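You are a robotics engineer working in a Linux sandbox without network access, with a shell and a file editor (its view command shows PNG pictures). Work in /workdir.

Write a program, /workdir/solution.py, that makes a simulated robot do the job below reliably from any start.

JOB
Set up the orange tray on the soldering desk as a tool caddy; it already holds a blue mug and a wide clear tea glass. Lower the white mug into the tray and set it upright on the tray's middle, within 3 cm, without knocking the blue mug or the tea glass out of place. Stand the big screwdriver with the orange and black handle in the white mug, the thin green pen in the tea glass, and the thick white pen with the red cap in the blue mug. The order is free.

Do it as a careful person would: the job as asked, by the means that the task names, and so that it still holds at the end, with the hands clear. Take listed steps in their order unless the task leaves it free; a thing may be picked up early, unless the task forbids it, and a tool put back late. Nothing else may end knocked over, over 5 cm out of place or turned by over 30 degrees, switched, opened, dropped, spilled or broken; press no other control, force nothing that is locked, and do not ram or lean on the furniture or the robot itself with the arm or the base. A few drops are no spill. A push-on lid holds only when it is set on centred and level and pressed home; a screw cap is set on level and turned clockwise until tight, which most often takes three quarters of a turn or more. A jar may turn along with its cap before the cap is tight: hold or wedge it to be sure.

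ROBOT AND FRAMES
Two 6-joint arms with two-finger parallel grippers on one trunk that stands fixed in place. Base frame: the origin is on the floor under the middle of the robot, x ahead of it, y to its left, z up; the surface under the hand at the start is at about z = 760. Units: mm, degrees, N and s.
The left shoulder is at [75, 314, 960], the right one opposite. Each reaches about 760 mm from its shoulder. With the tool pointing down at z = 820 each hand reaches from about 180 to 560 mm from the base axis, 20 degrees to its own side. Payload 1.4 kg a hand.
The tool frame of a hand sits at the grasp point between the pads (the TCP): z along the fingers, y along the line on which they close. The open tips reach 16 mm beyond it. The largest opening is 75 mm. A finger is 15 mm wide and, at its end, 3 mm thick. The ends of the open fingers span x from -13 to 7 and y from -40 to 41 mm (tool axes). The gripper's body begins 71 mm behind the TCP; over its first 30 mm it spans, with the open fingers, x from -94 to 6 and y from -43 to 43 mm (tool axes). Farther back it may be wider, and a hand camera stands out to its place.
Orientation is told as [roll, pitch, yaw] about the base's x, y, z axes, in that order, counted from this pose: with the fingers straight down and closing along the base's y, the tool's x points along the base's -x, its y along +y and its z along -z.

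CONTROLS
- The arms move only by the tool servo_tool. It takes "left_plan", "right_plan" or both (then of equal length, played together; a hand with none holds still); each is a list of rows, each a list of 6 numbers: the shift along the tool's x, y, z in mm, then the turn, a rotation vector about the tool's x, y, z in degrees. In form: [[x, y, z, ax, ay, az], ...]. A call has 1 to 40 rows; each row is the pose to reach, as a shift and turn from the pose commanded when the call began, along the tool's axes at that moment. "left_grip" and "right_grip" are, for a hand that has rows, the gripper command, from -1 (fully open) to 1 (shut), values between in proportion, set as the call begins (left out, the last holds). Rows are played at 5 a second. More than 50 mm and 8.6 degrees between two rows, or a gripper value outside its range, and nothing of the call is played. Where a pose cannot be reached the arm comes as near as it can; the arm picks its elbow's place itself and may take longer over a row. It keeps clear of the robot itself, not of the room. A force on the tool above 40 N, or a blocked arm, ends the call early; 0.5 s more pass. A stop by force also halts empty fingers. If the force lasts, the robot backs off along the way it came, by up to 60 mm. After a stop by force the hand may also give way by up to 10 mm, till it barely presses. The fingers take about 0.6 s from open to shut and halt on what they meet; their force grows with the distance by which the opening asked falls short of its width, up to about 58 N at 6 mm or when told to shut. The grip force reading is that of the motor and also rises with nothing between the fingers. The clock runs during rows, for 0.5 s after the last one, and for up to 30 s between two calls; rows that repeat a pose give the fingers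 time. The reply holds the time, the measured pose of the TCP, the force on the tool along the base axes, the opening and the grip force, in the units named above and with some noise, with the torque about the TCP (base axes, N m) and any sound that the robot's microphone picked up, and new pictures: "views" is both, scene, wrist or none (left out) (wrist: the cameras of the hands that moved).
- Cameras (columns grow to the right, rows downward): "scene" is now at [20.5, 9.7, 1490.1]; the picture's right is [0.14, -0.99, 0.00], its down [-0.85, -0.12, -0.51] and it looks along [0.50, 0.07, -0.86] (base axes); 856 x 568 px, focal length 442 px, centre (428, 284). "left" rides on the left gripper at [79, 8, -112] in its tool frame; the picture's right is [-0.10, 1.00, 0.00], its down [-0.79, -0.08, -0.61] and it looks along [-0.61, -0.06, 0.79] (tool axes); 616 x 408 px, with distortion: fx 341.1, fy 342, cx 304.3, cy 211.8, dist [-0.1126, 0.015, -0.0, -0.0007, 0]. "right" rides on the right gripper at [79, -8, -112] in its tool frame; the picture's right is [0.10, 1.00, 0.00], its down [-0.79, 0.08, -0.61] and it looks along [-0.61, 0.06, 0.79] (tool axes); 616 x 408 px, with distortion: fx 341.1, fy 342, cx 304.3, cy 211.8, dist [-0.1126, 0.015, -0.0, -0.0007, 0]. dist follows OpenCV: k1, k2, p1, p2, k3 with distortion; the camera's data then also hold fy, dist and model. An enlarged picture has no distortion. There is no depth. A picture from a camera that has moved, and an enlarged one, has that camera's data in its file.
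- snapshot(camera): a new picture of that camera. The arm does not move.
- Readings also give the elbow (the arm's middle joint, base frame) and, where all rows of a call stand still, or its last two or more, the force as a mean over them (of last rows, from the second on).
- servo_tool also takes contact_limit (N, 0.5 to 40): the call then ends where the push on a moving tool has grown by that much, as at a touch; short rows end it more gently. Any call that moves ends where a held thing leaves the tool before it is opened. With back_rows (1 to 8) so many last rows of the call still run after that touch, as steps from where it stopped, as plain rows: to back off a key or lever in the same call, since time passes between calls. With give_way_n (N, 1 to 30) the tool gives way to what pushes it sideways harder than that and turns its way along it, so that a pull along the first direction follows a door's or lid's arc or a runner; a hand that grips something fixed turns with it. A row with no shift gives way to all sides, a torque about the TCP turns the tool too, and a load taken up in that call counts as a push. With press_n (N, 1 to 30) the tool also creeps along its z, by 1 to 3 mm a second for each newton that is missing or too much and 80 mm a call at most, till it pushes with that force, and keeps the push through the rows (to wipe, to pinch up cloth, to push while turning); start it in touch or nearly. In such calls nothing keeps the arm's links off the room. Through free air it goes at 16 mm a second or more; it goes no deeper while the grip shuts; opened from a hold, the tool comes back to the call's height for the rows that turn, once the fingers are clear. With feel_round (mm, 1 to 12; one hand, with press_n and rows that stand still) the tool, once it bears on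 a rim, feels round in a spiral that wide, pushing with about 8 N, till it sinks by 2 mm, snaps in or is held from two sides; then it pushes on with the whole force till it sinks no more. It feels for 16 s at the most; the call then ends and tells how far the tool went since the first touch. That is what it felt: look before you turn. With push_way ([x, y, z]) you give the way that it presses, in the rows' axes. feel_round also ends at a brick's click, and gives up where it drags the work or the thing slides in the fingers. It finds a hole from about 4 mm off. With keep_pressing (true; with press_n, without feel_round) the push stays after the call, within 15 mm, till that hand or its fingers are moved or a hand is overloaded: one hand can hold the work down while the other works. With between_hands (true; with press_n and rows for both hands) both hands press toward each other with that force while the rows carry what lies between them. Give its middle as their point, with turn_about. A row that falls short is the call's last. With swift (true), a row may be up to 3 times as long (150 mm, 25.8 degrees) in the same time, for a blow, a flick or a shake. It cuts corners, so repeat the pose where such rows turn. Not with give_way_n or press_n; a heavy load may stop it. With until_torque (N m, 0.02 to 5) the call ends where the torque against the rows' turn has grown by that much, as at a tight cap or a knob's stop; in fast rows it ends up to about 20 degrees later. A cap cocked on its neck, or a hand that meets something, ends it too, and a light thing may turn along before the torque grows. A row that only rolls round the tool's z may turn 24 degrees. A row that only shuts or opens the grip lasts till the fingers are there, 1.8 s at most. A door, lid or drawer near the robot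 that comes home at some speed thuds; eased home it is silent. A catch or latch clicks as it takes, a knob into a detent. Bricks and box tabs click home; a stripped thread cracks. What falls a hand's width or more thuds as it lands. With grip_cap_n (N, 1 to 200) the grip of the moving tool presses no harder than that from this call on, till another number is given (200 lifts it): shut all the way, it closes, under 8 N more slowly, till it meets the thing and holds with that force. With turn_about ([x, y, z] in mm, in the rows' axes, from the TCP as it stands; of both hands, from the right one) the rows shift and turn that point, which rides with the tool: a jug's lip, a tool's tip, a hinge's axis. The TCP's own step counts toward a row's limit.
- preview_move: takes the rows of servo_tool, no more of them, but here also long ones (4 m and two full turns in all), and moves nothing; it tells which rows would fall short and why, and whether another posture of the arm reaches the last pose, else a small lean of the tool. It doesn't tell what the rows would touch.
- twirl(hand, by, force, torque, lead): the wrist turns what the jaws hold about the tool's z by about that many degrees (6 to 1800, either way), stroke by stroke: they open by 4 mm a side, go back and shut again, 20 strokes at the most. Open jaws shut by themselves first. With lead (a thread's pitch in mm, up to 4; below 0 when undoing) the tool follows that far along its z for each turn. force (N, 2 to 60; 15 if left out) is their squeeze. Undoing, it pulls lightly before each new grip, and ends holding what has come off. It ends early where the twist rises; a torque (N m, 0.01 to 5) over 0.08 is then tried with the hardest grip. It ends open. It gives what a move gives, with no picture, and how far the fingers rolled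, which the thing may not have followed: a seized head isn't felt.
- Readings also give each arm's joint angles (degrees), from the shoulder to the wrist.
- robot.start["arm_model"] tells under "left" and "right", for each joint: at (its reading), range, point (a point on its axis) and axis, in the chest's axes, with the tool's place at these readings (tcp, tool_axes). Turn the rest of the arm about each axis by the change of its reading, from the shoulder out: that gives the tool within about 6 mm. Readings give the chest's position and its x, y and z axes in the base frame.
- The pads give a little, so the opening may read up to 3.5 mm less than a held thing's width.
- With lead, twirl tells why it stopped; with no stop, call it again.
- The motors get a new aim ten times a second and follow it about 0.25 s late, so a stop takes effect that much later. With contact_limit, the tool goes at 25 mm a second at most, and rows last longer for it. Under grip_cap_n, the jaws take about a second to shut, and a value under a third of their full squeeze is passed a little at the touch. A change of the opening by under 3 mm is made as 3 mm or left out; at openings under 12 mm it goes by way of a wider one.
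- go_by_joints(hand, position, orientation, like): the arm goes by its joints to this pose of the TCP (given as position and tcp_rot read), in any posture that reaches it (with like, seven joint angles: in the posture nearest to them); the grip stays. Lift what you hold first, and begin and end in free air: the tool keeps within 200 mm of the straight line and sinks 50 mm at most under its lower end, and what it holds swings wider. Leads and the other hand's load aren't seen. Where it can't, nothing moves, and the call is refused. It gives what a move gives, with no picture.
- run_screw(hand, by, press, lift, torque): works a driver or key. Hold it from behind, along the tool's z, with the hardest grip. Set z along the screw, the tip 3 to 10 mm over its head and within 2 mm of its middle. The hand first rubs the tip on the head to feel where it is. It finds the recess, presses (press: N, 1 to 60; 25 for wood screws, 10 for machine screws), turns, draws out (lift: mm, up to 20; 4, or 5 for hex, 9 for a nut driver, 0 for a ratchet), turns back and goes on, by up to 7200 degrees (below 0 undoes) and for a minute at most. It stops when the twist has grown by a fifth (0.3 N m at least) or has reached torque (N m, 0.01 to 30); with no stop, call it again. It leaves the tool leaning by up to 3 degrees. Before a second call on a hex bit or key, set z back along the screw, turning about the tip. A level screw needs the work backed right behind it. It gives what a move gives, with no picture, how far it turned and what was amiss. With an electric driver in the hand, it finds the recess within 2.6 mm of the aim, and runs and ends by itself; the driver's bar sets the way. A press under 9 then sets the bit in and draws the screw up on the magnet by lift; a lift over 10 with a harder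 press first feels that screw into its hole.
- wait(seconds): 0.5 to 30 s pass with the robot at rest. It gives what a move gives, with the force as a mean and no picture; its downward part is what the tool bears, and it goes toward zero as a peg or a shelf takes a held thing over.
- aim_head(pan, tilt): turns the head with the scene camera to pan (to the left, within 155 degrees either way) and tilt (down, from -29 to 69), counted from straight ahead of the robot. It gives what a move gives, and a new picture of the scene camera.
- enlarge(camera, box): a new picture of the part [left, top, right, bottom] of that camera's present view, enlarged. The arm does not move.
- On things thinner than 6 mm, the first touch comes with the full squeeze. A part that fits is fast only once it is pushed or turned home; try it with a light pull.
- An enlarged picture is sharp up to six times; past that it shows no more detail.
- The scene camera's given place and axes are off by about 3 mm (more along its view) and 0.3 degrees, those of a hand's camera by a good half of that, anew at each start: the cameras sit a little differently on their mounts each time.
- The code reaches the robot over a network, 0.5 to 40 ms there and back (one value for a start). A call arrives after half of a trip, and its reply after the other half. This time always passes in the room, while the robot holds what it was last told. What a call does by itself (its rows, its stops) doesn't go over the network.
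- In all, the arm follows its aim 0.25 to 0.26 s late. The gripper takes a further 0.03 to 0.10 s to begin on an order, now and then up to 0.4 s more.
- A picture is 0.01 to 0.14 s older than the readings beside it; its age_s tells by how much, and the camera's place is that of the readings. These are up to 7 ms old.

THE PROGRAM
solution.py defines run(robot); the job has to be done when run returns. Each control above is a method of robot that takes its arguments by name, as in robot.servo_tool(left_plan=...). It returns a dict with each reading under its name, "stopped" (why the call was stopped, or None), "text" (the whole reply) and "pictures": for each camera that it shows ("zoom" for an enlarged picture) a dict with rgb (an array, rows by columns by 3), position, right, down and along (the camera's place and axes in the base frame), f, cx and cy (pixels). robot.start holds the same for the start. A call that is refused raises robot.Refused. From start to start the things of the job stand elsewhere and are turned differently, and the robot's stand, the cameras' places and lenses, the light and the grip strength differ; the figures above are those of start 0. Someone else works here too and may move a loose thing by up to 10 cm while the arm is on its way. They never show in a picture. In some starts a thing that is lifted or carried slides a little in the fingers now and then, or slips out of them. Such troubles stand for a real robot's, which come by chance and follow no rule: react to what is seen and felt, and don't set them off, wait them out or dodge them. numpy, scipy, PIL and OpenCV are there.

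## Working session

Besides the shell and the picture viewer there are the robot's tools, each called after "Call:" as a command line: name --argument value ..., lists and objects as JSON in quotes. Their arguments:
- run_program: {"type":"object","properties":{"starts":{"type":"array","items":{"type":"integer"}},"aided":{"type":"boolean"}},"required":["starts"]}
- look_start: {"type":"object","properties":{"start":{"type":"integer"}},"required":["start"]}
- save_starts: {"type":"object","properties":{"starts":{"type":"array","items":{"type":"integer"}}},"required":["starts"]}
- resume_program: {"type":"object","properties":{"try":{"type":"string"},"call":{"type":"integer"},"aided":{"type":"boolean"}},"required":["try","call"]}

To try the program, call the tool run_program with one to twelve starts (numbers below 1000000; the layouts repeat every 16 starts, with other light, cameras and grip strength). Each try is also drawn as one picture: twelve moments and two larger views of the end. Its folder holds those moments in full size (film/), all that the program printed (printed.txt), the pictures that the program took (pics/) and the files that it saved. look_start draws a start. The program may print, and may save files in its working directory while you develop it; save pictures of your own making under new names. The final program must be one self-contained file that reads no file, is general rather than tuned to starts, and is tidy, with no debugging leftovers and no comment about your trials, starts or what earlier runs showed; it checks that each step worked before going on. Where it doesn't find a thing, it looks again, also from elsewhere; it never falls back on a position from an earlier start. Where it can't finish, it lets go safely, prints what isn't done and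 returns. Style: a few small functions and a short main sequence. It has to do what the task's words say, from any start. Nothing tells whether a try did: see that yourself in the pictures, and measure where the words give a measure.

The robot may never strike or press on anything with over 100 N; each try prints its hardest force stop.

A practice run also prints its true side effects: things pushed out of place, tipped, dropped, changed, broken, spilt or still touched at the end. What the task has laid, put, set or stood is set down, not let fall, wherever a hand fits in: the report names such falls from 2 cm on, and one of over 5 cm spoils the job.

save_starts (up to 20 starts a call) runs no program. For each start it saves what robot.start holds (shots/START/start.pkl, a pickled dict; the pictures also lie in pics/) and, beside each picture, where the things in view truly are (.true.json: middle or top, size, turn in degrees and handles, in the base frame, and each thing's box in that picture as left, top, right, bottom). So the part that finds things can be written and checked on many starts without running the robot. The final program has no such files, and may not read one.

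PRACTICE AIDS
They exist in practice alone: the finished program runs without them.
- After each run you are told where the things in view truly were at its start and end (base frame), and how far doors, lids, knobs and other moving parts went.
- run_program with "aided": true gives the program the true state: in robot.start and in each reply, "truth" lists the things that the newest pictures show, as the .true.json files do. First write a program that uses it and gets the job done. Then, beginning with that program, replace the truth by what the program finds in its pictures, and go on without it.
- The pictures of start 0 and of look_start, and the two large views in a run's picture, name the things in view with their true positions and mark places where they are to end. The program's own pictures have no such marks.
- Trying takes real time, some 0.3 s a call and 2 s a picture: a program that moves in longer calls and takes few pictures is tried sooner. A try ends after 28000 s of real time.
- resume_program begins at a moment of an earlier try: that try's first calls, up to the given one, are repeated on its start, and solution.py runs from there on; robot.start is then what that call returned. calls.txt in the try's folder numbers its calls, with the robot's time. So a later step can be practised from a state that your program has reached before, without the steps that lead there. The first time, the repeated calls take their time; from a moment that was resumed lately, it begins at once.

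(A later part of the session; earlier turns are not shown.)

```bash
cd /workdir; cat dev/p2_see.py
```

```text
# ---------------------------------------------------------------- what the things look like

COLOURS = ORANGE, RED, GREEN, BLUE, WHITE, DARK, STEEL, LINE, BARE = range(9)


class Round:
    """A thing that is round about its z axis: rows of (z, radius, colour from here on)."""

    def __init__(self, name, profile, key, rest=None, grips=(), lean=20):
        self.name, self.key, self.rest, self.grips, self.lean = name, key, rest, grips, lean
        self.z, self.r, colours = (np.array(column) for column in zip(*profile))
        self.length = self.z[-1]
        self.skin = np.vstack([ring(int(self.radius(z)) + 3) * self.radius(z) + z * UP
                               for z in np.linspace(0, self.length, int(self.length / 7))])
        marks = []  # z, angle round the axis, way along it, whether it is a seam between two colours, colour
        for z in np.linspace(3, self.length - 3, 24):
            marks += [(z, side, 0, 0, colours[np.searchsorted(self.z, z) - 1]) for side in (-90, 90)]
        for i, z in enumerate(self.z):
            if i in (0, len(profile) - 1):
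                marks += [(z, angle, 1 if i else -1, 0, colours[i]) for angle in self.arc(i)]
            elif colours[i] != colours[i - 1]:
                marks += [(z, angle, way, 1, colours[i - (way > 0)]) for angle in self.arc(i) for way in (-1, 1)]
        self.marks = (np.array(marks) * (1, np.pi / 180, 1, 1, 1)).T.astype(np.float32)

    def arc(self, row):
        return np.linspace(-80, 80, 25) if self.r[row] > 25 else (-25, 0, 25)

    def radius(self, z):
        return np.interp(z, self.z, self.r)

    def outline(self, poses, eye, gap):
        """For each pose: points just inside the edges seen from the eye, points just outside, and the inner colours."""
        z, angle, way, seam, colours = self.marks
        axis, sight = poses[:, :3, 2], poses[:, :3, 3] - eye
        away = sight - (sight * axis).sum(1, keepdims=True) * axis
        facing = pose(np.stack([unit(away), np.cross(axis, unit(away)), axis], -1), poses[:, :3, 3]).astype(np.float32)
        across, along = norm(away, axis=1, keepdims=True).astype(np.float32), (sight * axis).sum(1, keepdims=True).astype(np.float32) + z
        r, cos, sin, distance = self.radius(z).astype(np.float32), np.cos(angle), np.sin(angle), np.hypot(across, along)
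        wide = r / np.sqrt(np.maximum(1 - (way == 0) * (r / across) ** 2, 0.5))
        edge = np.stack(np.broadcast_arrays(-r * cos * np.where(seam > 0, 1, way * np.sign(along)), wide * sin, z), -1)
        onward = way * np.where(seam > 0, 1, cos) / distance
        normal = np.stack(np.broadcast_arrays(-onward * along, sin * (1 - seam), onward * across), -1)
        inward = np.where(way == 0, np.minimum(r, gap), gap)[:, None]
        return moved(facing, edge - inward * normal), moved(facing, edge + gap * normal), colours.astype(int)


class Outline:
    """A thing known by fixed edges: their points, their outward normals and the colour within."""

    def __init__(self, name, points, normals, colour):
        self.name, self.points, self.normals, self.colour = name, points, normals, colour
        self.skin = np.vstack([points * (1, 1, share) for share in np.linspace(0, 1, 10)])

    def outline(self, poses, eye, gap):
        inner = self.points if self.colour == LINE else self.points - gap * self.normals
        return moved(poses, inner), moved(poses, self.points + gap * self.normals), np.full(len(inner), self.colour)


TRAY_HALF, TRAY_HEIGHT, TRAY_FLOOR = np.array([149.0, 139.0, 0.0]), 60.0, 3.0
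CUP_FLOOR, MUG_HEIGHT, GLASS_HEIGHT = 6.0, 95.0, 92.0


def tray_edges():
    sides = [(normal, np.cross(UP, normal)) for normal in ring(4)]
    rows = [((normal + share * along) * TRAY_HALF + height * UP, normal) for normal, along in sides
            for share in np.linspace(-0.97, 0.97, 32) for height in (0, TRAY_HEIGHT)]
    return np.array(rows).swapaxes(0, 1)


TRAY = Outline("orange tray", *tray_edges(), ORANGE)
GLASS = Outline("tea glass", np.tile(ring(40) * 38.7 + GLASS_HEIGHT * UP, (2, 1)), np.vstack([ring(40), -ring(40)]) * 2, LINE)
HANDLE = Outline("handle", np.array([(x, y, z) for x, z in ((50, 80), (56, 79), (62, 75), (67, 69), (70, 61)) for y in (-6, 6)]),
                 np.tile([(0, -1, 0), (0, 1, 0)], (5, 1)), WHITE)
WHITE_MUG = Round("white mug", [(0, 38, WHITE), (5, 39, WHITE), (95, 39, WHITE)], key=(50, WHITE))
WHITE_MUG.skin = np.vstack([WHITE_MUG.skin, np.stack(every((50, 62, 75), (-5, 5), (25, 50, 78)), -1)])
BLUE_MUG = Round("blue mug", [(0, 38, BLUE), (5, 39, BLUE), (93, 39, WHITE), (95, 38, WHITE)], key=(40, BLUE))
# rest: the heights of the axis' two ends when lying; grips: (place on the axis, whether the end at z = 0 goes down)
SCREWDRIVER = Round("screwdriver", [(0, 2, DARK), (15, 2.7, STEEL), (102, 2.7, ORANGE), (106, 12, ORANGE), (125, 13, DARK),
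                                    (150, 16.5, DARK), (186, 16.5, ORANGE), (198, 14, ORANGE), (204, 7, ORANGE)],
                    key=(155, DARK), rest=(8, 18), grips=[(155, True)], lean=25)
GREEN_PEN = Round("green pen", [(0, 1, STEEL), (18, 4.5, DARK), (51, 5, GREEN), (132, 5, STEEL), (134, 2, STEEL), (142, 2, STEEL)],
                  key=(90, GREEN), rest=(5, 5), grips=[(115, True), (31, False)])
WHITE_PEN = Round("white pen", [(0, 7.3, WHITE), (90, 7.5, RED), (128, 7.7, RED)],
                  key=(109, RED), rest=(7.5, 7.5), grips=[(112, True), (17, False)])
CUPS = {WHITE_PEN: BLUE_MUG, GREEN_PEN: GLASS, SCREWDRIVER: WHITE_MUG}


# ---------------------------------------------------------------- pictures

def ramp(values, low, high):
    return np.clip((values - low) / (high - low), 0, 1)


def colour_maps(logs):
    """How well each pixel fits each colour, from 0 to 1.  The desk's own colour serves as the white balance."""
    red, blue, light = logs[..., 0] - logs[..., 1], logs[..., 2] - logs[..., 1], logs.max(-1)
    beige = (red > 0.03) & (red < 0.35) & (blue < -0.06) & (blue > -0.4) & (light > 4.7)
    desk = [np.median(each[beige]) for each in (red, blue, light)] if beige.mean() > 0.01 else (0.18, -0.17, 5.35)
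    red, blue, light = red - desk[0], blue - desk[1], light - desk[2]
    warm = red - blue
    maps = np.zeros((len(COLOURS),) + red.shape, np.float32)
    maps[RED] = ramp(red, 0.35, 0.7) * ramp(blue, -0.1, 0.1)
    maps[ORANGE] = ramp(warm, 0.2, 0.55) * ramp(red, 0.1, 0.25) * (1 - maps[RED])
    maps[GREEN] = ramp(-red, 0.22, 0.45) * ramp(-blue, -0.15, 0.0)
    maps[BLUE] = ramp(blue, 0.35, 0.6) * (1 - maps[RED])
    plain = 1 - maps.max(0)
    maps[DARK] = plain * ramp(-light, 0.5, 0.9)
    maps[WHITE] = plain * ramp(-light, 1.0, 0.6) * (0.3 + 0.7 * ramp(-warm, 0.04, 0.18))
    maps[STEEL] = plain * np.maximum(ramp(-warm, 0.04, 0.18), ramp(-light, 0.2, 0.5))
    maps[LINE] = ramp(cv2.morphologyEx(logs[..., 0], cv2.MORPH_BLACKHAT, np.ones((9, 9))), 0.03, 0.4)
    maps[BARE] = (np.abs(red) < 0.16) & (warm > -0.13) & (warm < 0.3) & (light > -0.6)
    return maps


def hand_parts(opening):
    """Points on the two fingers, the gripper's body, its camera and the wrist, in the tool's frame."""
    blade = [(x, z) for z, back in ((16, -6), (4, -17), (-10, -29), (-25, -42), (-42, -62), (-57, -100))
             for x in np.linspace(6, back, 2 - back // 25)]
    fingers = [np.array([(x, side * (opening / 2 + out * (8 - 0.3 * z)), z) for x, z in blade for out in (0, 1)])
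               for side in (-1, 1)]
    body = np.stack(every(np.linspace(-98, 6, 5), np.linspace(-48, 48, 5), (-71, -100)), -1)
    camera = np.array([(x, y, z) for x, z in ((101, -119), (86, -104), (71, -119), (86, -134), (40, -115)) for y in (-20, 0, 20)])
    return *fingers, body, camera, np.vstack([ring(12) * 45 + (-44, 0, z) for z in (-130, -165, -200)])


class View:
    """A picture with its camera, and which of its pixels are clear of the hand."""

    def __init__(self, picture):
        logs = np.log(cv2.GaussianBlur(picture["rgb"].astype(np.float32), (0, 0), 0.8) + 12)
        self.picture, self.maps = picture, colour_maps(logs)
        self.tints = logs @ np.float32([[0, 2, 0], [1, -2, -2], [0, 0, 2]])
        self.camera = pose(np.array([picture["right"], picture["down"], picture["along"]]).T, picture["position"])
        self.clear = np.ones(self.maps.shape[1:], np.float32)

    def cover(self, points, rim=4):
        """A mask of what the points enclose in the picture, with a rim of some pixels."""
        corners = cv2.convexHull(np.clip(self.pixels(points), -9999, 9999).astype(np.int32))
        return cv2.dilate(cv2.fillConvexPoly(np.zeros_like(self.clear), corners, 1), np.ones((2 * rim + 1,) * 2))

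    def hide(self, place, parts):
        for part in parts:
            self.clear *= 1 - self.cover(moved(place, part))
        return self

    def hide_wall(self, mug):
        """Leaves of a mug only its mouth to be looked through."""
        mouth = ring(24) * 37 + MUG_HEIGHT * UP
        self.clear *= 1 - self.cover(moved(mug, BLUE_MUG.skin), 0) + self.cover(moved(mug, mouth), 0) > 0.5

    @property
    def eye(self):
        return self.camera[:3, 3]

    def pixels(self, points):
        matrix, lens = inv(self.camera).astype(np.float32), self.picture
        x, y, z = (matrix[:3, :3] @ points.reshape(-1, 3).astype(np.float32).T + matrix[:3, 3:]).reshape(3, *points.shape[:-1])
        x, y = x / np.maximum(z, 1), y / np.maximum(z, 1)
        k1, k2 = map(float, lens.get("dist", (0, 0))[:2])
        square = np.minimum(x * x + y * y, 3)
        bend = 1 + square * (k1 + k2 * square)
        return np.stack([x * bend * lens["f"] + lens["cx"], y * bend * lens.get("fy", lens["f"]) + lens["cy"]], -1).astype(np.float32)

    def read(self, image, points):
        """The image's values at a table of points, 0 outside it."""
        return cv2.remap(image, self.pixels(points), None, cv2.INTER_LINEAR)

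    def contrast(self, shape, poses, gap):
        """For each pose and edge point: how much more of the right colour lies inside than outside,
        how much the two sides differ at all, and whether the point shows."""
        pixel = norm(poses[0, :3, 3] - self.eye) / self.picture["f"]
        inner, outer, colours = shape.outline(poses, self.eye, float(np.hypot(gap, pixel)))
        pixels = self.pixels(np.vstack([inner, outer]))
        sides = lambda image: np.split(cv2.remap(image, pixels, None, cv2.INTER_LINEAR), 2)
        shown, step = np.multiply(*sides(self.clear)), np.subtract(*sides(self.tints))
        step = ramp(np.sqrt(np.einsum("ijk,ijk->ij", step, step)), 0.04, 0.25)
        pixels[..., 1] += colours * len(self.clear)
        return np.subtract(*sides(self.maps.reshape(-1, self.clear.shape[1]))) * shown, step * shown, shown

    def score(self, shape, poses, gap=2.0):
        colour, step, shown = self.contrast(shape, poses, gap)
        return (0.65 * colour + 0.35 * step).sum(1) / (0.5 * shown.sum(1) + 0.5 * shown.shape[1])

    def match(self, shape, place):
        """The mean contrast in colour over the part of the outline that shows."""
        colour, _, shown = self.contrast(shape, place[None], 2.0)
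        return colour.sum() / max(shown.sum(), 0.15 * shown.size)


def optimise(score, spread, blur=4.5, caution=0.003):
    """The offsets, of about the given spread, with the best score(offsets, gap), by ever narrower sampling."""
    random, spread, count = np.random.default_rng(0), np.array(spread, float), np.count_nonzero(spread)
    best = np.zeros((30, len(spread)))
    for noise in np.geomspace(1.4, 0.03, 22):
        pairs = best[random.integers(len(best), size=(3, 110 * count))]
        tried = np.vstack([best, pairs[0] + 0.6 * (pairs[1] - pairs[2]) + noise * random.standard_normal(pairs[0].shape) * (spread > 0)])
        best = tried[np.argsort(caution * (tried ** 2).sum(1) - score(tried * spread, max(blur * noise * 0.7, 1.3)))[:10 * count]]
    return best.mean(0) * spread


def nudged(place, offsets, pivot):
    """A pose shifted and turned, along and about the pivot's axes."""
    return pivot @ to_pose(offsets) @ inv(pivot) @ place


def refine(view, shape, place, spread, blur=4.5):
    """Fits a pose to a picture; spread is the doubt in its shift and turn along the base axes."""
    pivot = pose(at=middle(shape, place))
    return nudged(place, optimise(lambda rows, gap: view.score(shape, nudged(place, rows, pivot), gap), spread, blur), pivot)


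def middle(shape, place):
    return moved(place, shape.skin.mean(0)[None])[0]


def grid(centre, half, step, z):
    x, y = (np.arange(-h, h + 1, step) + c for c, h in zip(centre, half))
    return np.stack(np.broadcast_arrays(x[:, None], y, z), -1)


def best_fit(view, shape, places, spread, least):
    """Refines the most likely of many poses, and returns the best if it matches well enough."""
    if len(places) == 0:
        return None
    scores = np.concatenate([view.score(shape, part, 4.0) for part in np.array_split(places, len(places) // 3000 + 1)])
    fits = []
    for _ in range(3):
        start = places[scores.argmax()]
        fits.append(refine(view, shape, start, spread))
        scores[norm(places[:, :3, 3] - start[:3, 3], axis=1) < 25] = -1
    fit = max(fits, key=lambda place: view.score(shape, place[None])[0])
    return fit if view.match(shape, fit) > least else None


def lying(stick, at, heading):
    """The pose of a stick that lies with its middle over a point; its x axis points up."""
    slope = np.degrees((stick.rest[1] - stick.rest[0]) / stick.length)
    centre = np.asarray(at) * (1, 1, 0) + (DESK + np.mean(stick.rest)) * UP
    return pose(turn("ZYZ", heading, 90 - slope, 180), centre) @ pose(at=-stick.length / 2 * UP)


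def standing(stick, foot, way, tip_down, spin=0):
    """Poses of a stick that rises from its foot along a way."""
    x, y, z = np.moveaxis(way, -1, 0)
    upright = pose(turn("ZYZ", np.degrees(np.arctan2(y, x)), np.degrees(np.arctan2(np.hypot(x, y), z)), spin), foot)
    return upright if tip_down else upright @ pose(turn("X", 180), stick.length * UP)


def find_standing(view, stick, cup):
    feet = np.vstack([ring(14) * 28, ring(6) * 14])[:, None] + CUP_FLOOR * UP
    rim = ring(32) * (36 - stick.radius(100)) + MUG_HEIGHT * UP
    places = np.vstack([standing(stick, feet + cup[:3, 3], rim - feet, tip_down) for _, tip_down in stick.grips])
    return best_fit(view, stick, places.reshape(-1, 4, 4), (2, 2, 2, 3, 3, 0), 0.38)


def find_lying(view, stick, centre, half):
    z, colour = stick.key
    spots = grid(centre, half, 4 if stick.radius(z) < 10 else 8, DESK + stick.rest[1])
    spots = spots[view.read(view.maps[colour], spots) > 0.5]
    places = lying(stick, spots[:, None], np.arange(0, 360, 8)) @ pose(at=(stick.length / 2 - z) * UP)
    return best_fit(view, stick, places.reshape(-1, 4, 4), (5, 5, 0, 0, 0, 4), 0.42)


def find_mug(view, mug, centre, half, others):
    z, colour = mug.key
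    spots = grid(centre, half, 5, DESK)
    spots = spots[view.read(view.maps[colour], spots + z * UP) > 0.4]
    for other in others:
        spots = spots[norm(spots - other[:3, 3], axis=1) > 70]
    place = best_fit(view, mug, pose(at=spots + 2 * UP), (4, 4, 0, 0, 0, 0), 0.33)
    return turn_to_handle(view, place) if mug is WHITE_MUG and place is not None else place


def turn_to_handle(view, mug):
    """The mug's pose with x toward its handle.  A handle that does not stand out faces the camera."""
    places = mug @ pose(turn("Z", np.arange(0, 360, 4)))
    scores = view.score(HANDLE, places, 3.0)
    return places[scores.argmax() if scores.max() > 0.15 else (places[:, :3, 0] @ (view.eye - mug[:3, 3])).argmax()]


def find_tray(view):
    spots = grid((550, 0), (250, 450), 10, DESK)
    filled = cv2.blur(view.read(view.maps[ORANGE], spots + 30 * UP), (27, 29))
    places = pose(turn("Z", np.arange(-44, 45, 8)), spots.reshape(-1, 3)[np.argsort(-filled.ravel())[:80], None])
    return best_fit(view, TRAY, places.reshape(-1, 4, 4), (8, 8, 0, 0, 0, 4), 0.2)


def find_glass(view, tray):
    spots = moved(tray, grid((0, 0), TRAY_HALF[:2] - 30, 2, TRAY_FLOOR)).reshape(-1, 3)
    return best_fit(view, GLASS, pose(at=spots), (1.5, 1.5, 0, 0, 0, 0), 0.25)


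def find_front(view):
    """The x of the desk's front edge."""
    spots = grid((500, 0), (300, 400), 5, DESK)
    bare = (view.read(view.maps[BARE], spots) > 0.5).mean(1)
    return spots[(bare > 0.6 * bare.max()).argmax(), 0, 0]


def find_clutter(view, places, front):
    """Points that other things may take up: each column on the desk, as far up as it hides the bare desk."""
    bare = cv2.morphologyEx(view.maps[BARE], cv2.MORPH_CLOSE, np.ones((3, 3)))
    known = np.max([bare] + [view.cover(moved(place, shape.skin), 3) for shape, place in places.items()], axis=0)
    columns = grid((front + 280, 0), (255, 750), 8, DESK).reshape(-1, 1, 3) + np.arange(0, 116, 8)[:, None] * UP
    taken = np.cumprod(view.read(1 - known, columns) > 0.5, axis=1) > 0
    return columns[:, 1:][taken[:, 1:]]
```

```bash
cd /workdir; cat dev/p3_plan.py
```

```text
# ---------------------------------------------------------------- planning

HEAD = np.array([20.0, 0.0, 1490.0])


def spread_for(shape):
    """How wide the fingers open round a thing."""
    return 40 if shape is WHITE_MUG else 2 * shape.r.max() + 25


def rim_grips(mug):
    """Hand poses in the mug's frame that pinch its wall beside the handle, and what speaks against each.
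    A deep pinch on the side away from the desk's front edge is the safest."""
    azimuth, tilt, way, depth = every(np.arange(55, 306, 10), (15, 25, 33, 40), (-90, 90), (34, 42, 50))
    tips = np.stack([36 + 0 * depth, np.sign(way) * depth * np.tan(np.radians(tilt - 20)) / 2, MUG_HEIGHT - depth], -1)
    grips = pose(turn("Z", azimuth)) @ hand_pose(tips, way, tilt) @ pose(at=-16 * UP)
    toward_edge = np.maximum(-(mug[:3, :3] @ turn("Z", azimuth))[:, 0, 0], 0)
    return grips, np.abs(tilt - 25) / 5 + (50 - depth) / 3 + 20 * toward_edge


def stick_grips(stick, z):
    """Hand poses in a lying stick's frame that hold it at z with the fingertips on the desk, and what speaks against each."""
    pitch, side, way = every(np.arange(-30, 31, 6), np.arange(-24, 25, 4), (0, 180))
    height = np.interp(z, (0, stick.length), stick.rest)
    bite = (height - (spread_for(stick) / 2 + 3) * np.abs(np.sin(np.radians(side)))) / np.cos(np.radians(side))
    depth = bite / np.cos(np.radians(pitch)) - 6 * np.abs(np.tan(np.radians(pitch)))
    grips = pose(turn("ZY", side, -90) @ turn("ZY", way, pitch), z * UP) @ pose(at=(depth - 16)[:, None] * UP)
    fit = bite > 0.4 * height
    return grips[fit], (8 * (1 - bite / height) + np.abs(pitch) / 30)[fit]


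class Room:
    """What stands on the desk, as points."""

    def __init__(self, clutter, places):
        self.tree = cKDTree(np.vstack([clutter] + [moved(place, shape.skin) for shape, place in places.items()]))

    def clearance(self, poses, points):
        return np.minimum(self.tree.query(moved(poses, points), distance_upper_bound=30)[0].min(-1), 30)

    def round_hand(self, hands, opening):
        """The room between the hand and the things, and between all of it but the fingers and the desk."""
        parts = hand_parts(opening)
        return np.minimum(self.clearance(hands, np.vstack(parts)), moved(hands, np.vstack(parts[2:]))[..., 2].min(-1) - DESK)


def worth(room):
    """Little room counts heavily against a pose, and none rules it out."""
    return np.where(room > 2, 12 * np.log(np.clip(room, 2, 30) / 30), -np.inf)


def awkwardness(hands):
    """A hand that lies flat sags and hangs low, and one that is seen from behind hides what it holds."""
    tilt = np.degrees(np.arccos(np.clip(-hands[:, 2, 2], -1, 1)))
    side_on = np.abs((unit(HEAD - hands[:, :3, 3]) * hands[:, :3, 1]).sum(1))
    return np.maximum(tilt - 55, 0) / 2.5 + 25 * ramp(tilt, 25, 45) * np.maximum(0.45 - side_on, 0)


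class Goals:
    """Poses that a thing may end in, the poses from which it is lowered to them, and what speaks against each."""

    def __init__(self, shape, ends, entries, costs):
        self.ends, self.entries, self.costs = ends, entries, costs
        self.opening = 12 if shape is WHITE_MUG else spread_for(shape) - 10

    def rate(self, arm, room, grip, least=-80):
        hands = self.ends @ grip
        margin = np.minimum(arm.margin(hands), arm.margin(raised(self.entries, 25) @ grip))
        merits = worth(4 * margin) - awkwardness(hands) - self.costs
        hopeful = merits > least
        merits[hopeful] += worth(room.round_hand(hands[hopeful], self.opening))
        return np.where(hopeful, merits, -np.inf)


def goals_in_tray(room, tray):
    way, aside, shift = every((0, 180), np.arange(-40, 41, 10), (-3, 0, 3))
    ends = tray @ pose(turn("Z", way + aside), np.stack([way / 11 - 8, shift, TRAY_FLOOR + 0 * way], -1))
    clearance = room.clearance(ends, WHITE_MUG.skin[WHITE_MUG.skin[:, 2] > 10])
    return Goals(WHITE_MUG, ends, raised(ends, MUG_HEIGHT + 15), -worth(clearance))


def goals_in_cup(arm, stick, cup, tip_down):
    """The stick leans a little, so that it has not far to go when it is let go."""
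    aside, lean, spin = every(np.arange(-60, 61, 15), np.arange(5, stick.lean + 1, 5), np.arange(0, 360, 15))
    way = turn("ZY", heading_of(cup[:3, 3] - arm.base) + aside, lean)[:, :, 2]
    foot = cup[:3, 3] + CUP_FLOOR * UP - 50 * way / way[:, 2:] * (1, 1, 0)
    ends, mouth = standing(stick, foot, way, tip_down, spin), cup[:3, 3] + (MUG_HEIGHT + 28) * UP
    return Goals(stick, ends, pose(at=mouth - foot) @ ends, np.abs(stick.lean - 5 - lean) / 4)


def goals_on_desk(arm, room, stick, front):
    """Free places well on the desk where a stick lies across the arm's reach, the way it is best taken up."""
    reach, swing, across = every((380, 410, 440, 470, 500), np.arange(-30, 51, 8), (-110, -90, -70, 70, 90, 110))
    ends = lying(stick, arm.base + turn("Z", swing)[:, :, 0] * reach[:, None], swing + across)
    clearance = np.minimum(room.clearance(ends, stick.skin[::5]), moved(ends, stick.skin)[..., 0].min(1) - front - 35)
    return Goals(stick, ends, raised(ends, 45), -worth(clearance - 15) + reach / 20)


def choose_grip(arm, room, shape, place, grips, costs, goals):
    """The merit of the best grip that suits both where the thing is and where it goes, and that grip."""
    hands = place @ grips
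    merits = worth(4 * arm.margin(raised(hands, 15))) + worth(room.round_hand(hands, spread_for(shape))) - costs
    best = (-100, None)
    for i in np.argsort(-merits):
        if merits[i] > best[0]:
            merit = merits[i] + goals.rate(arm, room, grips[i], best[0] - merits[i]).max()
            best = max(best, (merit, grips[i]), key=lambda each: each[0])
    return best


def plan_mug(arm, desk):
    """The grip on the white mug and its goals."""
    room, place = desk.room(WHITE_MUG), desk.places[WHITE_MUG]
    goals = goals_in_tray(room, desk.places[TRAY])
    return choose_grip(arm, room, WHITE_MUG, place, *rim_grips(place), goals)[1], goals


def plan_stick(arm, desk, stick):
    """The grip on a stick and its goals: in its cup or, where it lies too awkwardly for that, first elsewhere on the desk."""
    room, place, plans = desk.room(stick), desk.places[stick], []
    for z, tip_down in stick.grips:
        goals = goals_in_cup(arm, stick, desk.places[CUPS[stick]], tip_down)
        plans.append((*choose_grip(arm, room, stick, place, *stick_grips(stick, z), goals), goals))
    merit, grip, goals = max(plans, key=lambda plan: plan[0])
    if merit < (-100 if stick in desk.laid_anew else -35):
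        desk.laid_anew.add(stick)
        goals = goals_on_desk(arm, room, stick, desk.front)
        merit, grip = choose_grip(arm, room, stick, place, *stick_grips(stick, stick.key[0]), goals)
    return grip, goals
```

```bash
cd /workdir; cat dev/p4_job.py; cat dev/spy.py
```

```text
# ---------------------------------------------------------------- the job

class Desk:
    """Where the things are."""

    def __init__(self, robot):
        self.robot, self.scene, self.front = robot, None, 0
        self.places, self.clutter, self.laid_anew = {}, np.zeros((0, 3)), set()

    def room(self, without):
        return Room(self.clutter, {shape: place for shape, place in self.places.items() if shape is not without})

    def zoom(self, centre, half):
        u, v = self.scene.pixels(np.array([centre]))[0]
        size = half * self.scene.picture["f"] / norm(centre - self.scene.eye)
        rows, columns = self.scene.clear.shape
        box = np.clip([u - 1.5 * size, v - size, u + 1.5 * size, v + size], 0, (columns, rows) * 2)
        return View(self.robot.enlarge(camera="scene", box=box.astype(int).tolist())["pictures"]["zoom"])

    def locate(self, shape, view, centre):
        """Where a picture shows a thing, in its cup or round a point; None if it does not."""
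        cups = {cup: self.places[cup] for cup in CUPS.values() if cup in self.places and cup is not shape}
        if shape is GLASS:
            return find_glass(view, self.places[TRAY])
        if shape not in CUPS:
            return find_mug(view, shape, centre, (170, 210), cups.values())
        for mug in cups.keys() - {GLASS}:
            view.hide_wall(cups[mug])
        place = find_standing(view, shape, cups[CUPS[shape]]) if CUPS[shape] in cups else None
        return find_lying(view, shape, centre, (210, 230)) if place is None else place

    def look_for(self, shape, looks):
        for view, centre in looks:
            if (place := self.locate(shape, view, centre)) is not None:
                self.places[shape] = place
                return

    def survey(self):
        """Finds the things anew with the head's camera."""
        for pan in (0, 35, -35):
            self.scene = View(self.robot.aim_head(pan=pan, tilt=55)["pictures"]["scene"])
            if (tray := find_tray(self.scene)) is not None:
                break
        else:
            raise Setback("the tray is not to be seen")
        spots = tray[:3, 3] + np.outer((0, -340, 330), (0, 1, 0))
        near, right, left = [(self.zoom(spot + 25 * UP, half), spot) for spot, half in zip(spots, (190, 215, 215))]
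        self.places = {TRAY: refine(near[0], TRAY, tray, (3, 3, 0, 0, 0, 1))}
        for shape in (GLASS, BLUE_MUG, WHITE_MUG, *CUPS):
            self.look_for(shape, (near, right, left) if shape in CUPS else (near, left, right))
        self.front = find_front(self.scene)
        self.clutter = find_clutter(self.scene, self.places, self.front)

    def is_done(self, shape):
        if shape not in self.places:
            return False
        if shape is WHITE_MUG:
            return norm((self.places[shape] - self.places[TRAY])[:2, 3]) < 21
        return abs(self.places[shape][2, 2]) > 0.5


class Worker(Arm):
    """An arm with its camera, and the thing that it holds; self.grip is the hand's pose in that thing's frame."""

    def __init__(self, robot, side, desk):
        super().__init__(robot, side)
        self.desk, self.held, self.grip, self.parked = desk, None, None, False

    def view(self):
        self.play([self.command], views="wrist")
        view = View(self.reading["pictures"][self.side])
        view.camera = self.hand @ inv(self.read_pose()) @ view.camera
        return view.hide(self.hand, hand_parts(self.opening)[:3])

    def look_at(self, spot, tilt):
        outward = unit((spot - self.base) * (1, 1, 0))
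        self.travel(self.within_reach(hand_pose(spot - 130 * outward + 270 * UP, heading_of(outward), tilt)))
        return self.view()

    def calibrate(self):
        """Learns once where the hand truly is, from how its camera sees the tray and the cups."""
        if self.offsets.any():
            return
        marks = {shape: place for shape, place in self.desk.places.items() if shape in (TRAY, GLASS, BLUE_MUG)}
        view, hand = self.look_at(marks[TRAY][:3, 3], 22), self.hand
        rows = optimise(lambda rows, gap: sum(view.score(shape, nudged(place, rows, hand), gap) for shape, place in marks.items()),
                        (8, 8, 8, 2.5, 2.5, 2.5), blur=14)
        if np.mean([view.match(shape, nudged(place, rows, hand)) for shape, place in marks.items()]) < 0.2:
            raise Setback(f"the {self.side} hand's camera does not make out the tray")
        self.offsets = self.joints(hand @ inv(to_pose(rows))) - self.joints(hand)

    def sight(self, shape, grip, doubt):
        """Finds a thing with the hand's camera.  It stands where it was surveyed, so a small shift is the hand's error."""
        view, place = self.view(), self.desk.places[shape]
        seen = refine(view, shape, place, (doubt, doubt, doubt, 0, 0, doubt / 2 * (shape in CUPS)), blur=2 * doubt)
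        expected, found = ((each @ grip)[:3, 3] - view.eye for each in (place, seen))
        shift = expected - found * expected[2] / found[2]
        if view.match(shape, seen) < 0.22 or norm(shift) > 25:
            raise Setback(f"the {shape.name} is no longer where it was")
        self.shift += shift
        self.desk.places[shape] = pose(at=expected - found) @ seen

    def check_hold(self):
        """Finds, with the hand's camera and the head's, how the thing sits in the fingers and where the hand is.
        Returns by how many millimetres the thing has moved in the fingers."""
        shape, hand, place = self.held, self.hand, self.hand @ inv(self.grip)
        wrist, scene = self.view(), self.desk.zoom(middle(shape, place), 130).hide(hand, hand_parts(self.opening))

        def score(rows, gap):
            places = nudged(place, rows[:, :6], hand)
            return wrist.score(shape, places, gap) + scene.score(shape, pose(at=rows[:, 6:]) @ places, 1.5 * gap)

        fits = np.array([optimise(score, (slid, 1, slid / 2, 1.5, 1.5 * slid, 1.5, 5, 5, 4), 7, 0.012) for slid in (2.5, 10)])
        rows = fits[(score(fits, 2.0) - (0, 0.15)).argmax()]
        seen = nudged(place, rows[:6], hand)
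        self.grip, self.shift = inv(seen) @ hand, self.shift + rows[6:]
        return norm(moved(seen, shape.skin) - moved(place, shape.skin), axis=1).max()

    def travel(self, goal):
        """Goes by the arch that keeps clearest of everything, and what is held over the desk."""
        self.parked, self.shift = False, np.zeros(3)
        room, points = self.desk.room(self.held), np.vstack(hand_parts(self.opening))
        if self.held:
            points = np.vstack([points, moved(inv(self.grip), self.held.skin[::3])])

        def cost(angles):
            path = self.hands_at(angles)
            clear = np.min([room.clearance(path, points), moved(path, points)[..., 2].min(1) - DESK, 30 * self.margin(path)], axis=0)
            over_edge = np.maximum(self.desk.front + 40 - path[:, 0, 3], 0) * bool(self.held)
            return ((30 - clear) ** 2).sum() + over_edge.sum() + path[:, 2, 3].max()

        self.play(self.hands(min((self.sweep(goal, bow) for bow in range(0, 36, 4)), key=cost)))

    def touch_down(self, stick, grip):
        """Brings the open fingers down on the desk on both sides of a stick; returns the grip that they will have."""
        for _ in range(3):
            above = self.lower(self.desk.places[stick] @ grip)
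            if abs(above) > 20:
                raise Setback(f"the fingers do not reach the desk beside the {stick.name}")
            self.shift -= above * UP
            self.sight(stick, grip, 3)
            _, aside, along = (inv(self.desk.places[stick]) @ self.hand - grip)[:3, 3]
            if abs(aside) < 7 and abs(along) < 6:
                return pose(at=along * UP) @ grip
            self.lift(30)
        raise Setback(f"the fingers do not come to stand round the {stick.name}")

    def take(self, shape, grip):
        is_mug, places = shape is WHITE_MUG, self.desk.places
        self.set_opening(spread_for(shape))
        over = pose((places[shape] @ grip)[:3, :3], middle(shape, places[shape])) @ pose(at=(15, 0, -155 if is_mug else -105))
        self.travel(self.within_reach(over))
        self.sight(shape, grip, 7)
        self.settle(self.within_reach(raised(places[shape] @ grip, 80 if is_mug else 45)))
        self.sight(shape, grip, 3)
        if is_mug:
            self.settle(raised(places[shape] @ grip, 62))
            self.settle(places[shape] @ grip, contact_limit=9)
        else:
            grip = self.touch_down(shape, grip)
        self.set_opening(0)
        if self.opening < 3:
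            raise Setback(f"the fingers missed the {shape.name}")
        self.held, self.grip = shape, grip
        self.lift(115 if is_mug else 55)
        if self.check_hold() > 25:
            raise Setback(f"the {shape.name} has slid in the fingers")

    def put(self, goals):
        room = self.desk.room(self.held)
        for _ in range(4):
            merits = goals.rate(self, room, self.grip)
            if merits.max() == -np.inf:
                break
            entry, end = goals.entries[merits.argmax()], goals.ends[merits.argmax()]
            self.travel(raised(entry, 25) @ self.grip)
            if self.check_hold() > 15:
                continue
            self.settle(entry @ self.grip)
            above = self.lower(end @ self.grip, unit((entry - end)[:3, 3]))
            if above < 22:
                self.desk.places[self.held] = end
                return self.let_go()
            self.lift((entry - end)[2, 3] - above)
        raise Setback(f"the {self.held.name} does not go down into its place")

    def let_go(self):
        self.held = None
        self.set_opening(self.opening + 14)
        self.lift(85)

    def clear_away(self):
        """Sets down what the hand still holds where it came from, and takes the arm out of the way."""
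        if self.held and self.opening > 3:
            self.lift(DESK + 120 - moved(self.hand @ inv(self.grip), self.held.skin)[:, 2].min())
            self.travel(raised(self.desk.places[self.held], 60) @ self.grip)
            self.lower(self.desk.places[self.held] @ self.grip)
            self.let_go()
        if not self.parked:
            self.held = None
            if self.hand[2, 3] < DESK + 180:
                self.lift(DESK + 180 - self.hand[2, 3])
            self.travel(hand_pose((200, 560 * self.sign, 960), 50 * self.sign, 0))
            self.parked = True


def nearest(arms, spot):
    return min(arms, key=lambda arm: norm(arm.base - spot))


def take_stock(desk, arms):
    for arm in arms:
        arm.clear_away()
    desk.survey()


def search(desk, arms, shape):
    """Looks for a thing that the head's camera has missed with the hands' cameras, from above the tray and beside it."""
    for aside in (-40, 40, -300, 300, -550, 550):
        if shape not in desk.places:
            spot = desk.places[TRAY][:3, 3] + (0, aside, 0)
            arm = arms[aside < 0]
            arm.calibrate()
            arm.set_opening(75)
            desk.look_for(shape, [(arm.look_at(spot, 8), spot)])
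            arm.clear_away()
    if shape not in desk.places:
        raise Setback(f"the {shape.name} is nowhere to be seen")


def bring(desk, arms, shape):
    """Takes a thing toward its place; returns whether it is found to be there already."""
    for each in (shape, CUPS.get(shape, shape)):
        search(desk, arms, each)
    if desk.is_done(shape):
        return True
    arm = nearest(arms, middle(shape, desk.places[shape]))
    arm.calibrate()
    grip, goals = plan_stick(arm, desk, shape) if shape in CUPS else plan_mug(arm, desk)
    if grip is None:
        raise Setback(f"no grip on the {shape.name} can be reached")
    arm.take(shape, grip)
    arm.put(goals)


def attempt(robot, step, *arguments):
    try:
        return step(*arguments) or step is take_stock
    except (Setback, robot.Refused) as setback:
        print("Setback:", setback)


def run(robot):
    desk = Desk(robot)
    arms = [Worker(robot, side, desk) for side in ("left", "right")]
    tries = dict.fromkeys((WHITE_MUG, *CUPS), 5)
    while any(attempt(robot, take_stock, desk, arms) for _ in range(3)):
        shape = next((shape for shape in tries if tries[shape] > 0 and not desk.is_done(shape)), None)
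        if shape is None:
            break
        tries[shape] = 0 if attempt(robot, bring, desk, arms, shape) else tries[shape] - 1
    print("Not in place:", ", ".join(shape.name for shape in tries if not desk.is_done(shape)) or "nothing")


# ======== DEV ONLY ========
import pickle, time, traceback, sys, resource
np.set_printoptions(precision=1, suppress=True, linewidth=200)
LOG, SHOTS, STATE = [], [], {'n': 0, 'truth': None, 't': 0}
class Spy:
    def __init__(s, r): s._r = r; s.start = r.start; s.Refused = r.Refused
    def __getattr__(s, k):
        def call(**a):
            rep = getattr(s._r, k)(**a); STATE['n'] += 1; STATE['t'] = rep.get('t', STATE['t'])
            if rep.get('truth'): STATE['truth'] = rep['truth']
            if rep.get('heard'): print('SOUND', rep['heard'])
            if rep.get('stopped'): say('STOPPED', rep['stopped'])
            LOG.append((k, a, {x: y for x, y in rep.items() if x not in ('pictures', 'truth', 'text')}))
            return rep
        return call
OUT = open('trace.txt', 'w')
def say(*a): _print(f"[{STATE['n']} t{STATE['t']:.0f}]", *a, file=OUT, flush=True)
_print = print
def print(*a): say(*a); _print(*a)
def overlay(tag, view, items):
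    im = view.picture['rgb'].copy()
    im[view.clear < .5] = im[view.clear < .5] // 4 * 3 + np.uint8((0, 0, 50))
    for shape, place, *col in items:
        if place is None: continue
        for u, v in view.pixels(shape.outline(place[None], view.eye, 0.01)[0][0]):
            if abs(u) < 5000 and abs(v) < 5000: cv2.circle(im, (int(u * 16), int(v * 16)), 22, col[0] if col else (0, 255, 255), -1, cv2.LINE_AA, 4)
    im = cv2.resize(im, (616, 408), interpolation=cv2.INTER_AREA)
    cv2.putText(im, f"{STATE['n']} {tag}", (4, 16), 0, .55, (0, 0, 0), 3); cv2.putText(im, f"{STATE['n']} {tag}", (4, 16), 0, .55, (255, 255, 0), 1)
    SHOTS.append(cv2.imencode('.jpg', im[..., ::-1])[1])
VIEWS, CASES = [], []
def pack(v): return dict(picture={k: (cv2.imencode('.png', x)[1] if k == 'rgb' else x) for k, x in v.picture.items()}, camera=v.camera, clear=np.packbits(v.clear > .5))
def wrap(cls, name, after, before=None, views=False):
    f = getattr(cls, name)
    def g(self, *a, **k):
        if views: VIEWS.clear()
        pre = before(self, *a, **k) if before else None; r = None; ok = False
        try:
            r = f(self, *a, **k); ok = True
            return r
        finally:
            try: after(self, pre, r if ok else 'FAILED', list(VIEWS), *a, **k)
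            except Exception: traceback.print_exc(file=sys.stdout)
            if views: VIEWS.clear()
    setattr(cls, name, g)
_vi = View.__init__
def _init(self, *a, **k): _vi(self, *a, **k); VIEWS.append(self)
View.__init__ = _init
NAMES = {'orange tray': 'dispatch tray', 'tea glass': 'tea glass', 'screwdriver': 'cross screwdriver', 'green pen': 'pen', 'white pen': 'flux pen', 'white mug': 'mug', 'blue mug': 'mug'}
def case(kind, views, **k): CASES.append(dict(kind=kind, n=STATE['n'], views=[pack(v) for v in views], truth=STATE['truth'], **k))
def named(P): return {s.name: p for s, p in P.items()}
def centre_of(s, p): return moved(p, np.array([(18, 0, 47.5) if s is WHITE_MUG else (0, 0, s.length / 2)]))[0]
def a_survey(d, pre, r, V, *a, **k):
    case('survey', V, places=named(d.places), clutter=d.clutter, front=d.front)
    say('survey', r if r is not None else '', f'front {d.front:.0f}', '|'.join(f"{s.name.split()[-1][:3] if s in (TRAY, GLASS, SCREWDRIVER) else s.name[0] + s.name[-3:]} {middle(s, p).round(0).astype(int).tolist()} {heading_of(p[:3, 2] if s in CUPS else p[:3, 0]):.0f} m{max(v.match(s, p) for v in V[1:]):.2f}".replace(', ', ',') for s, p in d.places.items()))
    for v in V[1:3]:
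        overlay('survey', v, list(d.places.items()) + ([(HANDLE, d.places[WHITE_MUG])] if WHITE_MUG in d.places else []))
wrap(Desk, 'survey', a_survey, views=True)
def recam(v, arm): v.camera = arm.hand @ inv(arm.read_pose()) @ pose(np.array([v.picture[k] for k in ('right', 'down', 'along')]).T, v.picture['position'])
def a_cal(arm, pre, r, V):
    if not V: return
    P = arm.desk.places; v = V[-1]; case('calibrate', V, places=named(P), side=arm.side, read=arm.read_pose(), hand=arm.hand)
    recam(v, arm)
    say('calibrate', arm.side, arm.offsets, 'err', arm.hand[:3, 3] - arm.read_pose()[:3, 3], [f'{v.match(s, P[s]):.2f}' for s in (TRAY, GLASS, BLUE_MUG) if s in P]); overlay('calibrate', v, list(P.items()))
wrap(Worker, 'calibrate', a_cal, views=True)
def a_sight(arm, pre, r, V, shape, *a, **k):
    P = arm.desk.places; v = V[-1]; case('sight', V, shape=shape.name, before=pre[1], after=P.get(shape), hand0=pre[0], hand=arm.hand, args=a, opening=arm.opening, read=arm.read_pose(), side=arm.side, shift=arm.shift.copy())
    recam(v, arm); seen = refine(v, shape, P[shape], (3, 3, 6, 0, 0, 1))
    say('sight', shape.name, r if r is not None else '', 'shift', arm.shift, f'turn {to_row(P[shape] @ inv(pre[1]))[5]:.1f} m{v.match(shape, seen):.2f} dz {(seen - P[shape])[2, 3]:.1f}')
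    overlay('sight', v, [(shape, seen)])
wrap(Worker, 'sight', a_sight, lambda arm, shape, *a, **k: (arm.hand, arm.desk.places[shape]), views=True)
def a_hold(arm, pre, r, V, *a, **k):
    shape = pre[2]
    if len(V) < 2: return
    case('hold', V, shape=shape.name, hand0=pre[0], grip0=pre[1], hand=arm.hand, grip=arm.grip, opening=arm.opening, places=named(arm.desk.places), read=arm.read_pose(), side=arm.side, shift=arm.shift.copy())
    recam(V[0], arm); place = arm.hand @ inv(arm.grip); mid = centre_of(shape, place)
    T = [np.array(t['centre']) - mid for t in STATE['truth'] or [] if t['name'] == NAMES[shape.name] and 'centre' in t]
    say('hold', shape.name, r if isinstance(r, str) else f'{r:.0f}', 'in hand', to_row(inv(arm.grip) @ pre[1]), 'shift', arm.shift, *[f'{v.match(shape, place):.2f}/{v.contrast(shape, place[None], 2.)[2].mean():.1f}' for v in V], 'w', arm.opening, 'err', min(T, key=norm).round() if T else '')
    for v in V: overlay('hold', v, [(shape, place)])
wrap(Worker, 'check_hold', a_hold, lambda arm, *a, **k: (arm.hand, arm.grip, arm.held), views=True)
def a_lower(arm, pre, r, V, goal, *a, **k):
    say('lower ->', r if isinstance(r, str) else round(r), 'off', (arm.hand - goal)[:2, 3], 'rot', to_row(inv(goal) @ arm.hand)[3:], 'z', pre[1], [round(l[2][arm.side + '_position'][2]) for l in LOG[pre[0]:]], 'F', [l[2][arm.side + '_wrist_force'][2] for l in LOG[pre[0]:]])
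wrap(Arm, 'lower', a_lower, lambda arm, *a, **k: (len(LOG), round(arm.read_pose()[2, 3])))
wrap(Arm, 'set_opening', lambda arm, pre, r, V, w: w == 0 and say('shut ->', arm.opening))
wrap(Arm, 'settle', lambda arm, pre, r, V, goal, *a, **k: (r or norm((arm.hand - goal)[:3, 3] * (1, 1, .4)) > 4) and say('settle', r, len(LOG) - pre, (arm.hand - goal)[:3, 3]), lambda *a, **k: len(LOG))
wrap(Worker, 'take', lambda *a, **k: None, lambda arm, shape, grip: say('TAKE', shape.name, arm.side, 'joints', arm.joints(arm.desk.places[shape] @ grip).round(), 'grip', grip[:3, 3].round(), grip[:3, 2].round(2) * 100))
wrap(Worker, 'let_go', lambda *a, **k: None, lambda arm: say('LET GO joints', arm.joints(arm.hand).round(), arm.hand[:3, 3].round(), f'tilt {np.degrees(np.arccos(-arm.hand[2, 2])):.0f}'))
def a_look(d, pre, r, V, shape, looks):
    if len(looks) == 1:
        say('search', shape.name, d.places[shape][:3, 3] if shape in d.places else None); case('search', [looks[0][0]], shape=shape.name, places=named(d.places), spot=looks[0][1]); overlay('search', looks[0][0], list(d.places.items())); VIEWS.clear()
wrap(Desk, 'look_for', a_look)
_run = run
def run(robot):
    t0 = time.process_time()
    try: _run(Spy(robot))
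    except Exception: traceback.print_exc(file=sys.stdout)
    say('cpu', round(time.process_time() - t0), 'MB', resource.getrusage(0).ru_maxrss // 1024)
    pickle.dump((LOG, CASES), open('log.pkl', 'wb'))
    for i in range(0, len(SHOTS), 9):
        ims = [cv2.imdecode(s, 1) for s in SHOTS[i:i + 9]]; ims += [ims[0] * 0] * (-len(ims) % 3)
        cv2.imwrite(f'sheet{i // 9}.jpg', np.vstack([np.hstack(ims[k:k + 3]) for k in range(0, len(ims), 3)]))
```

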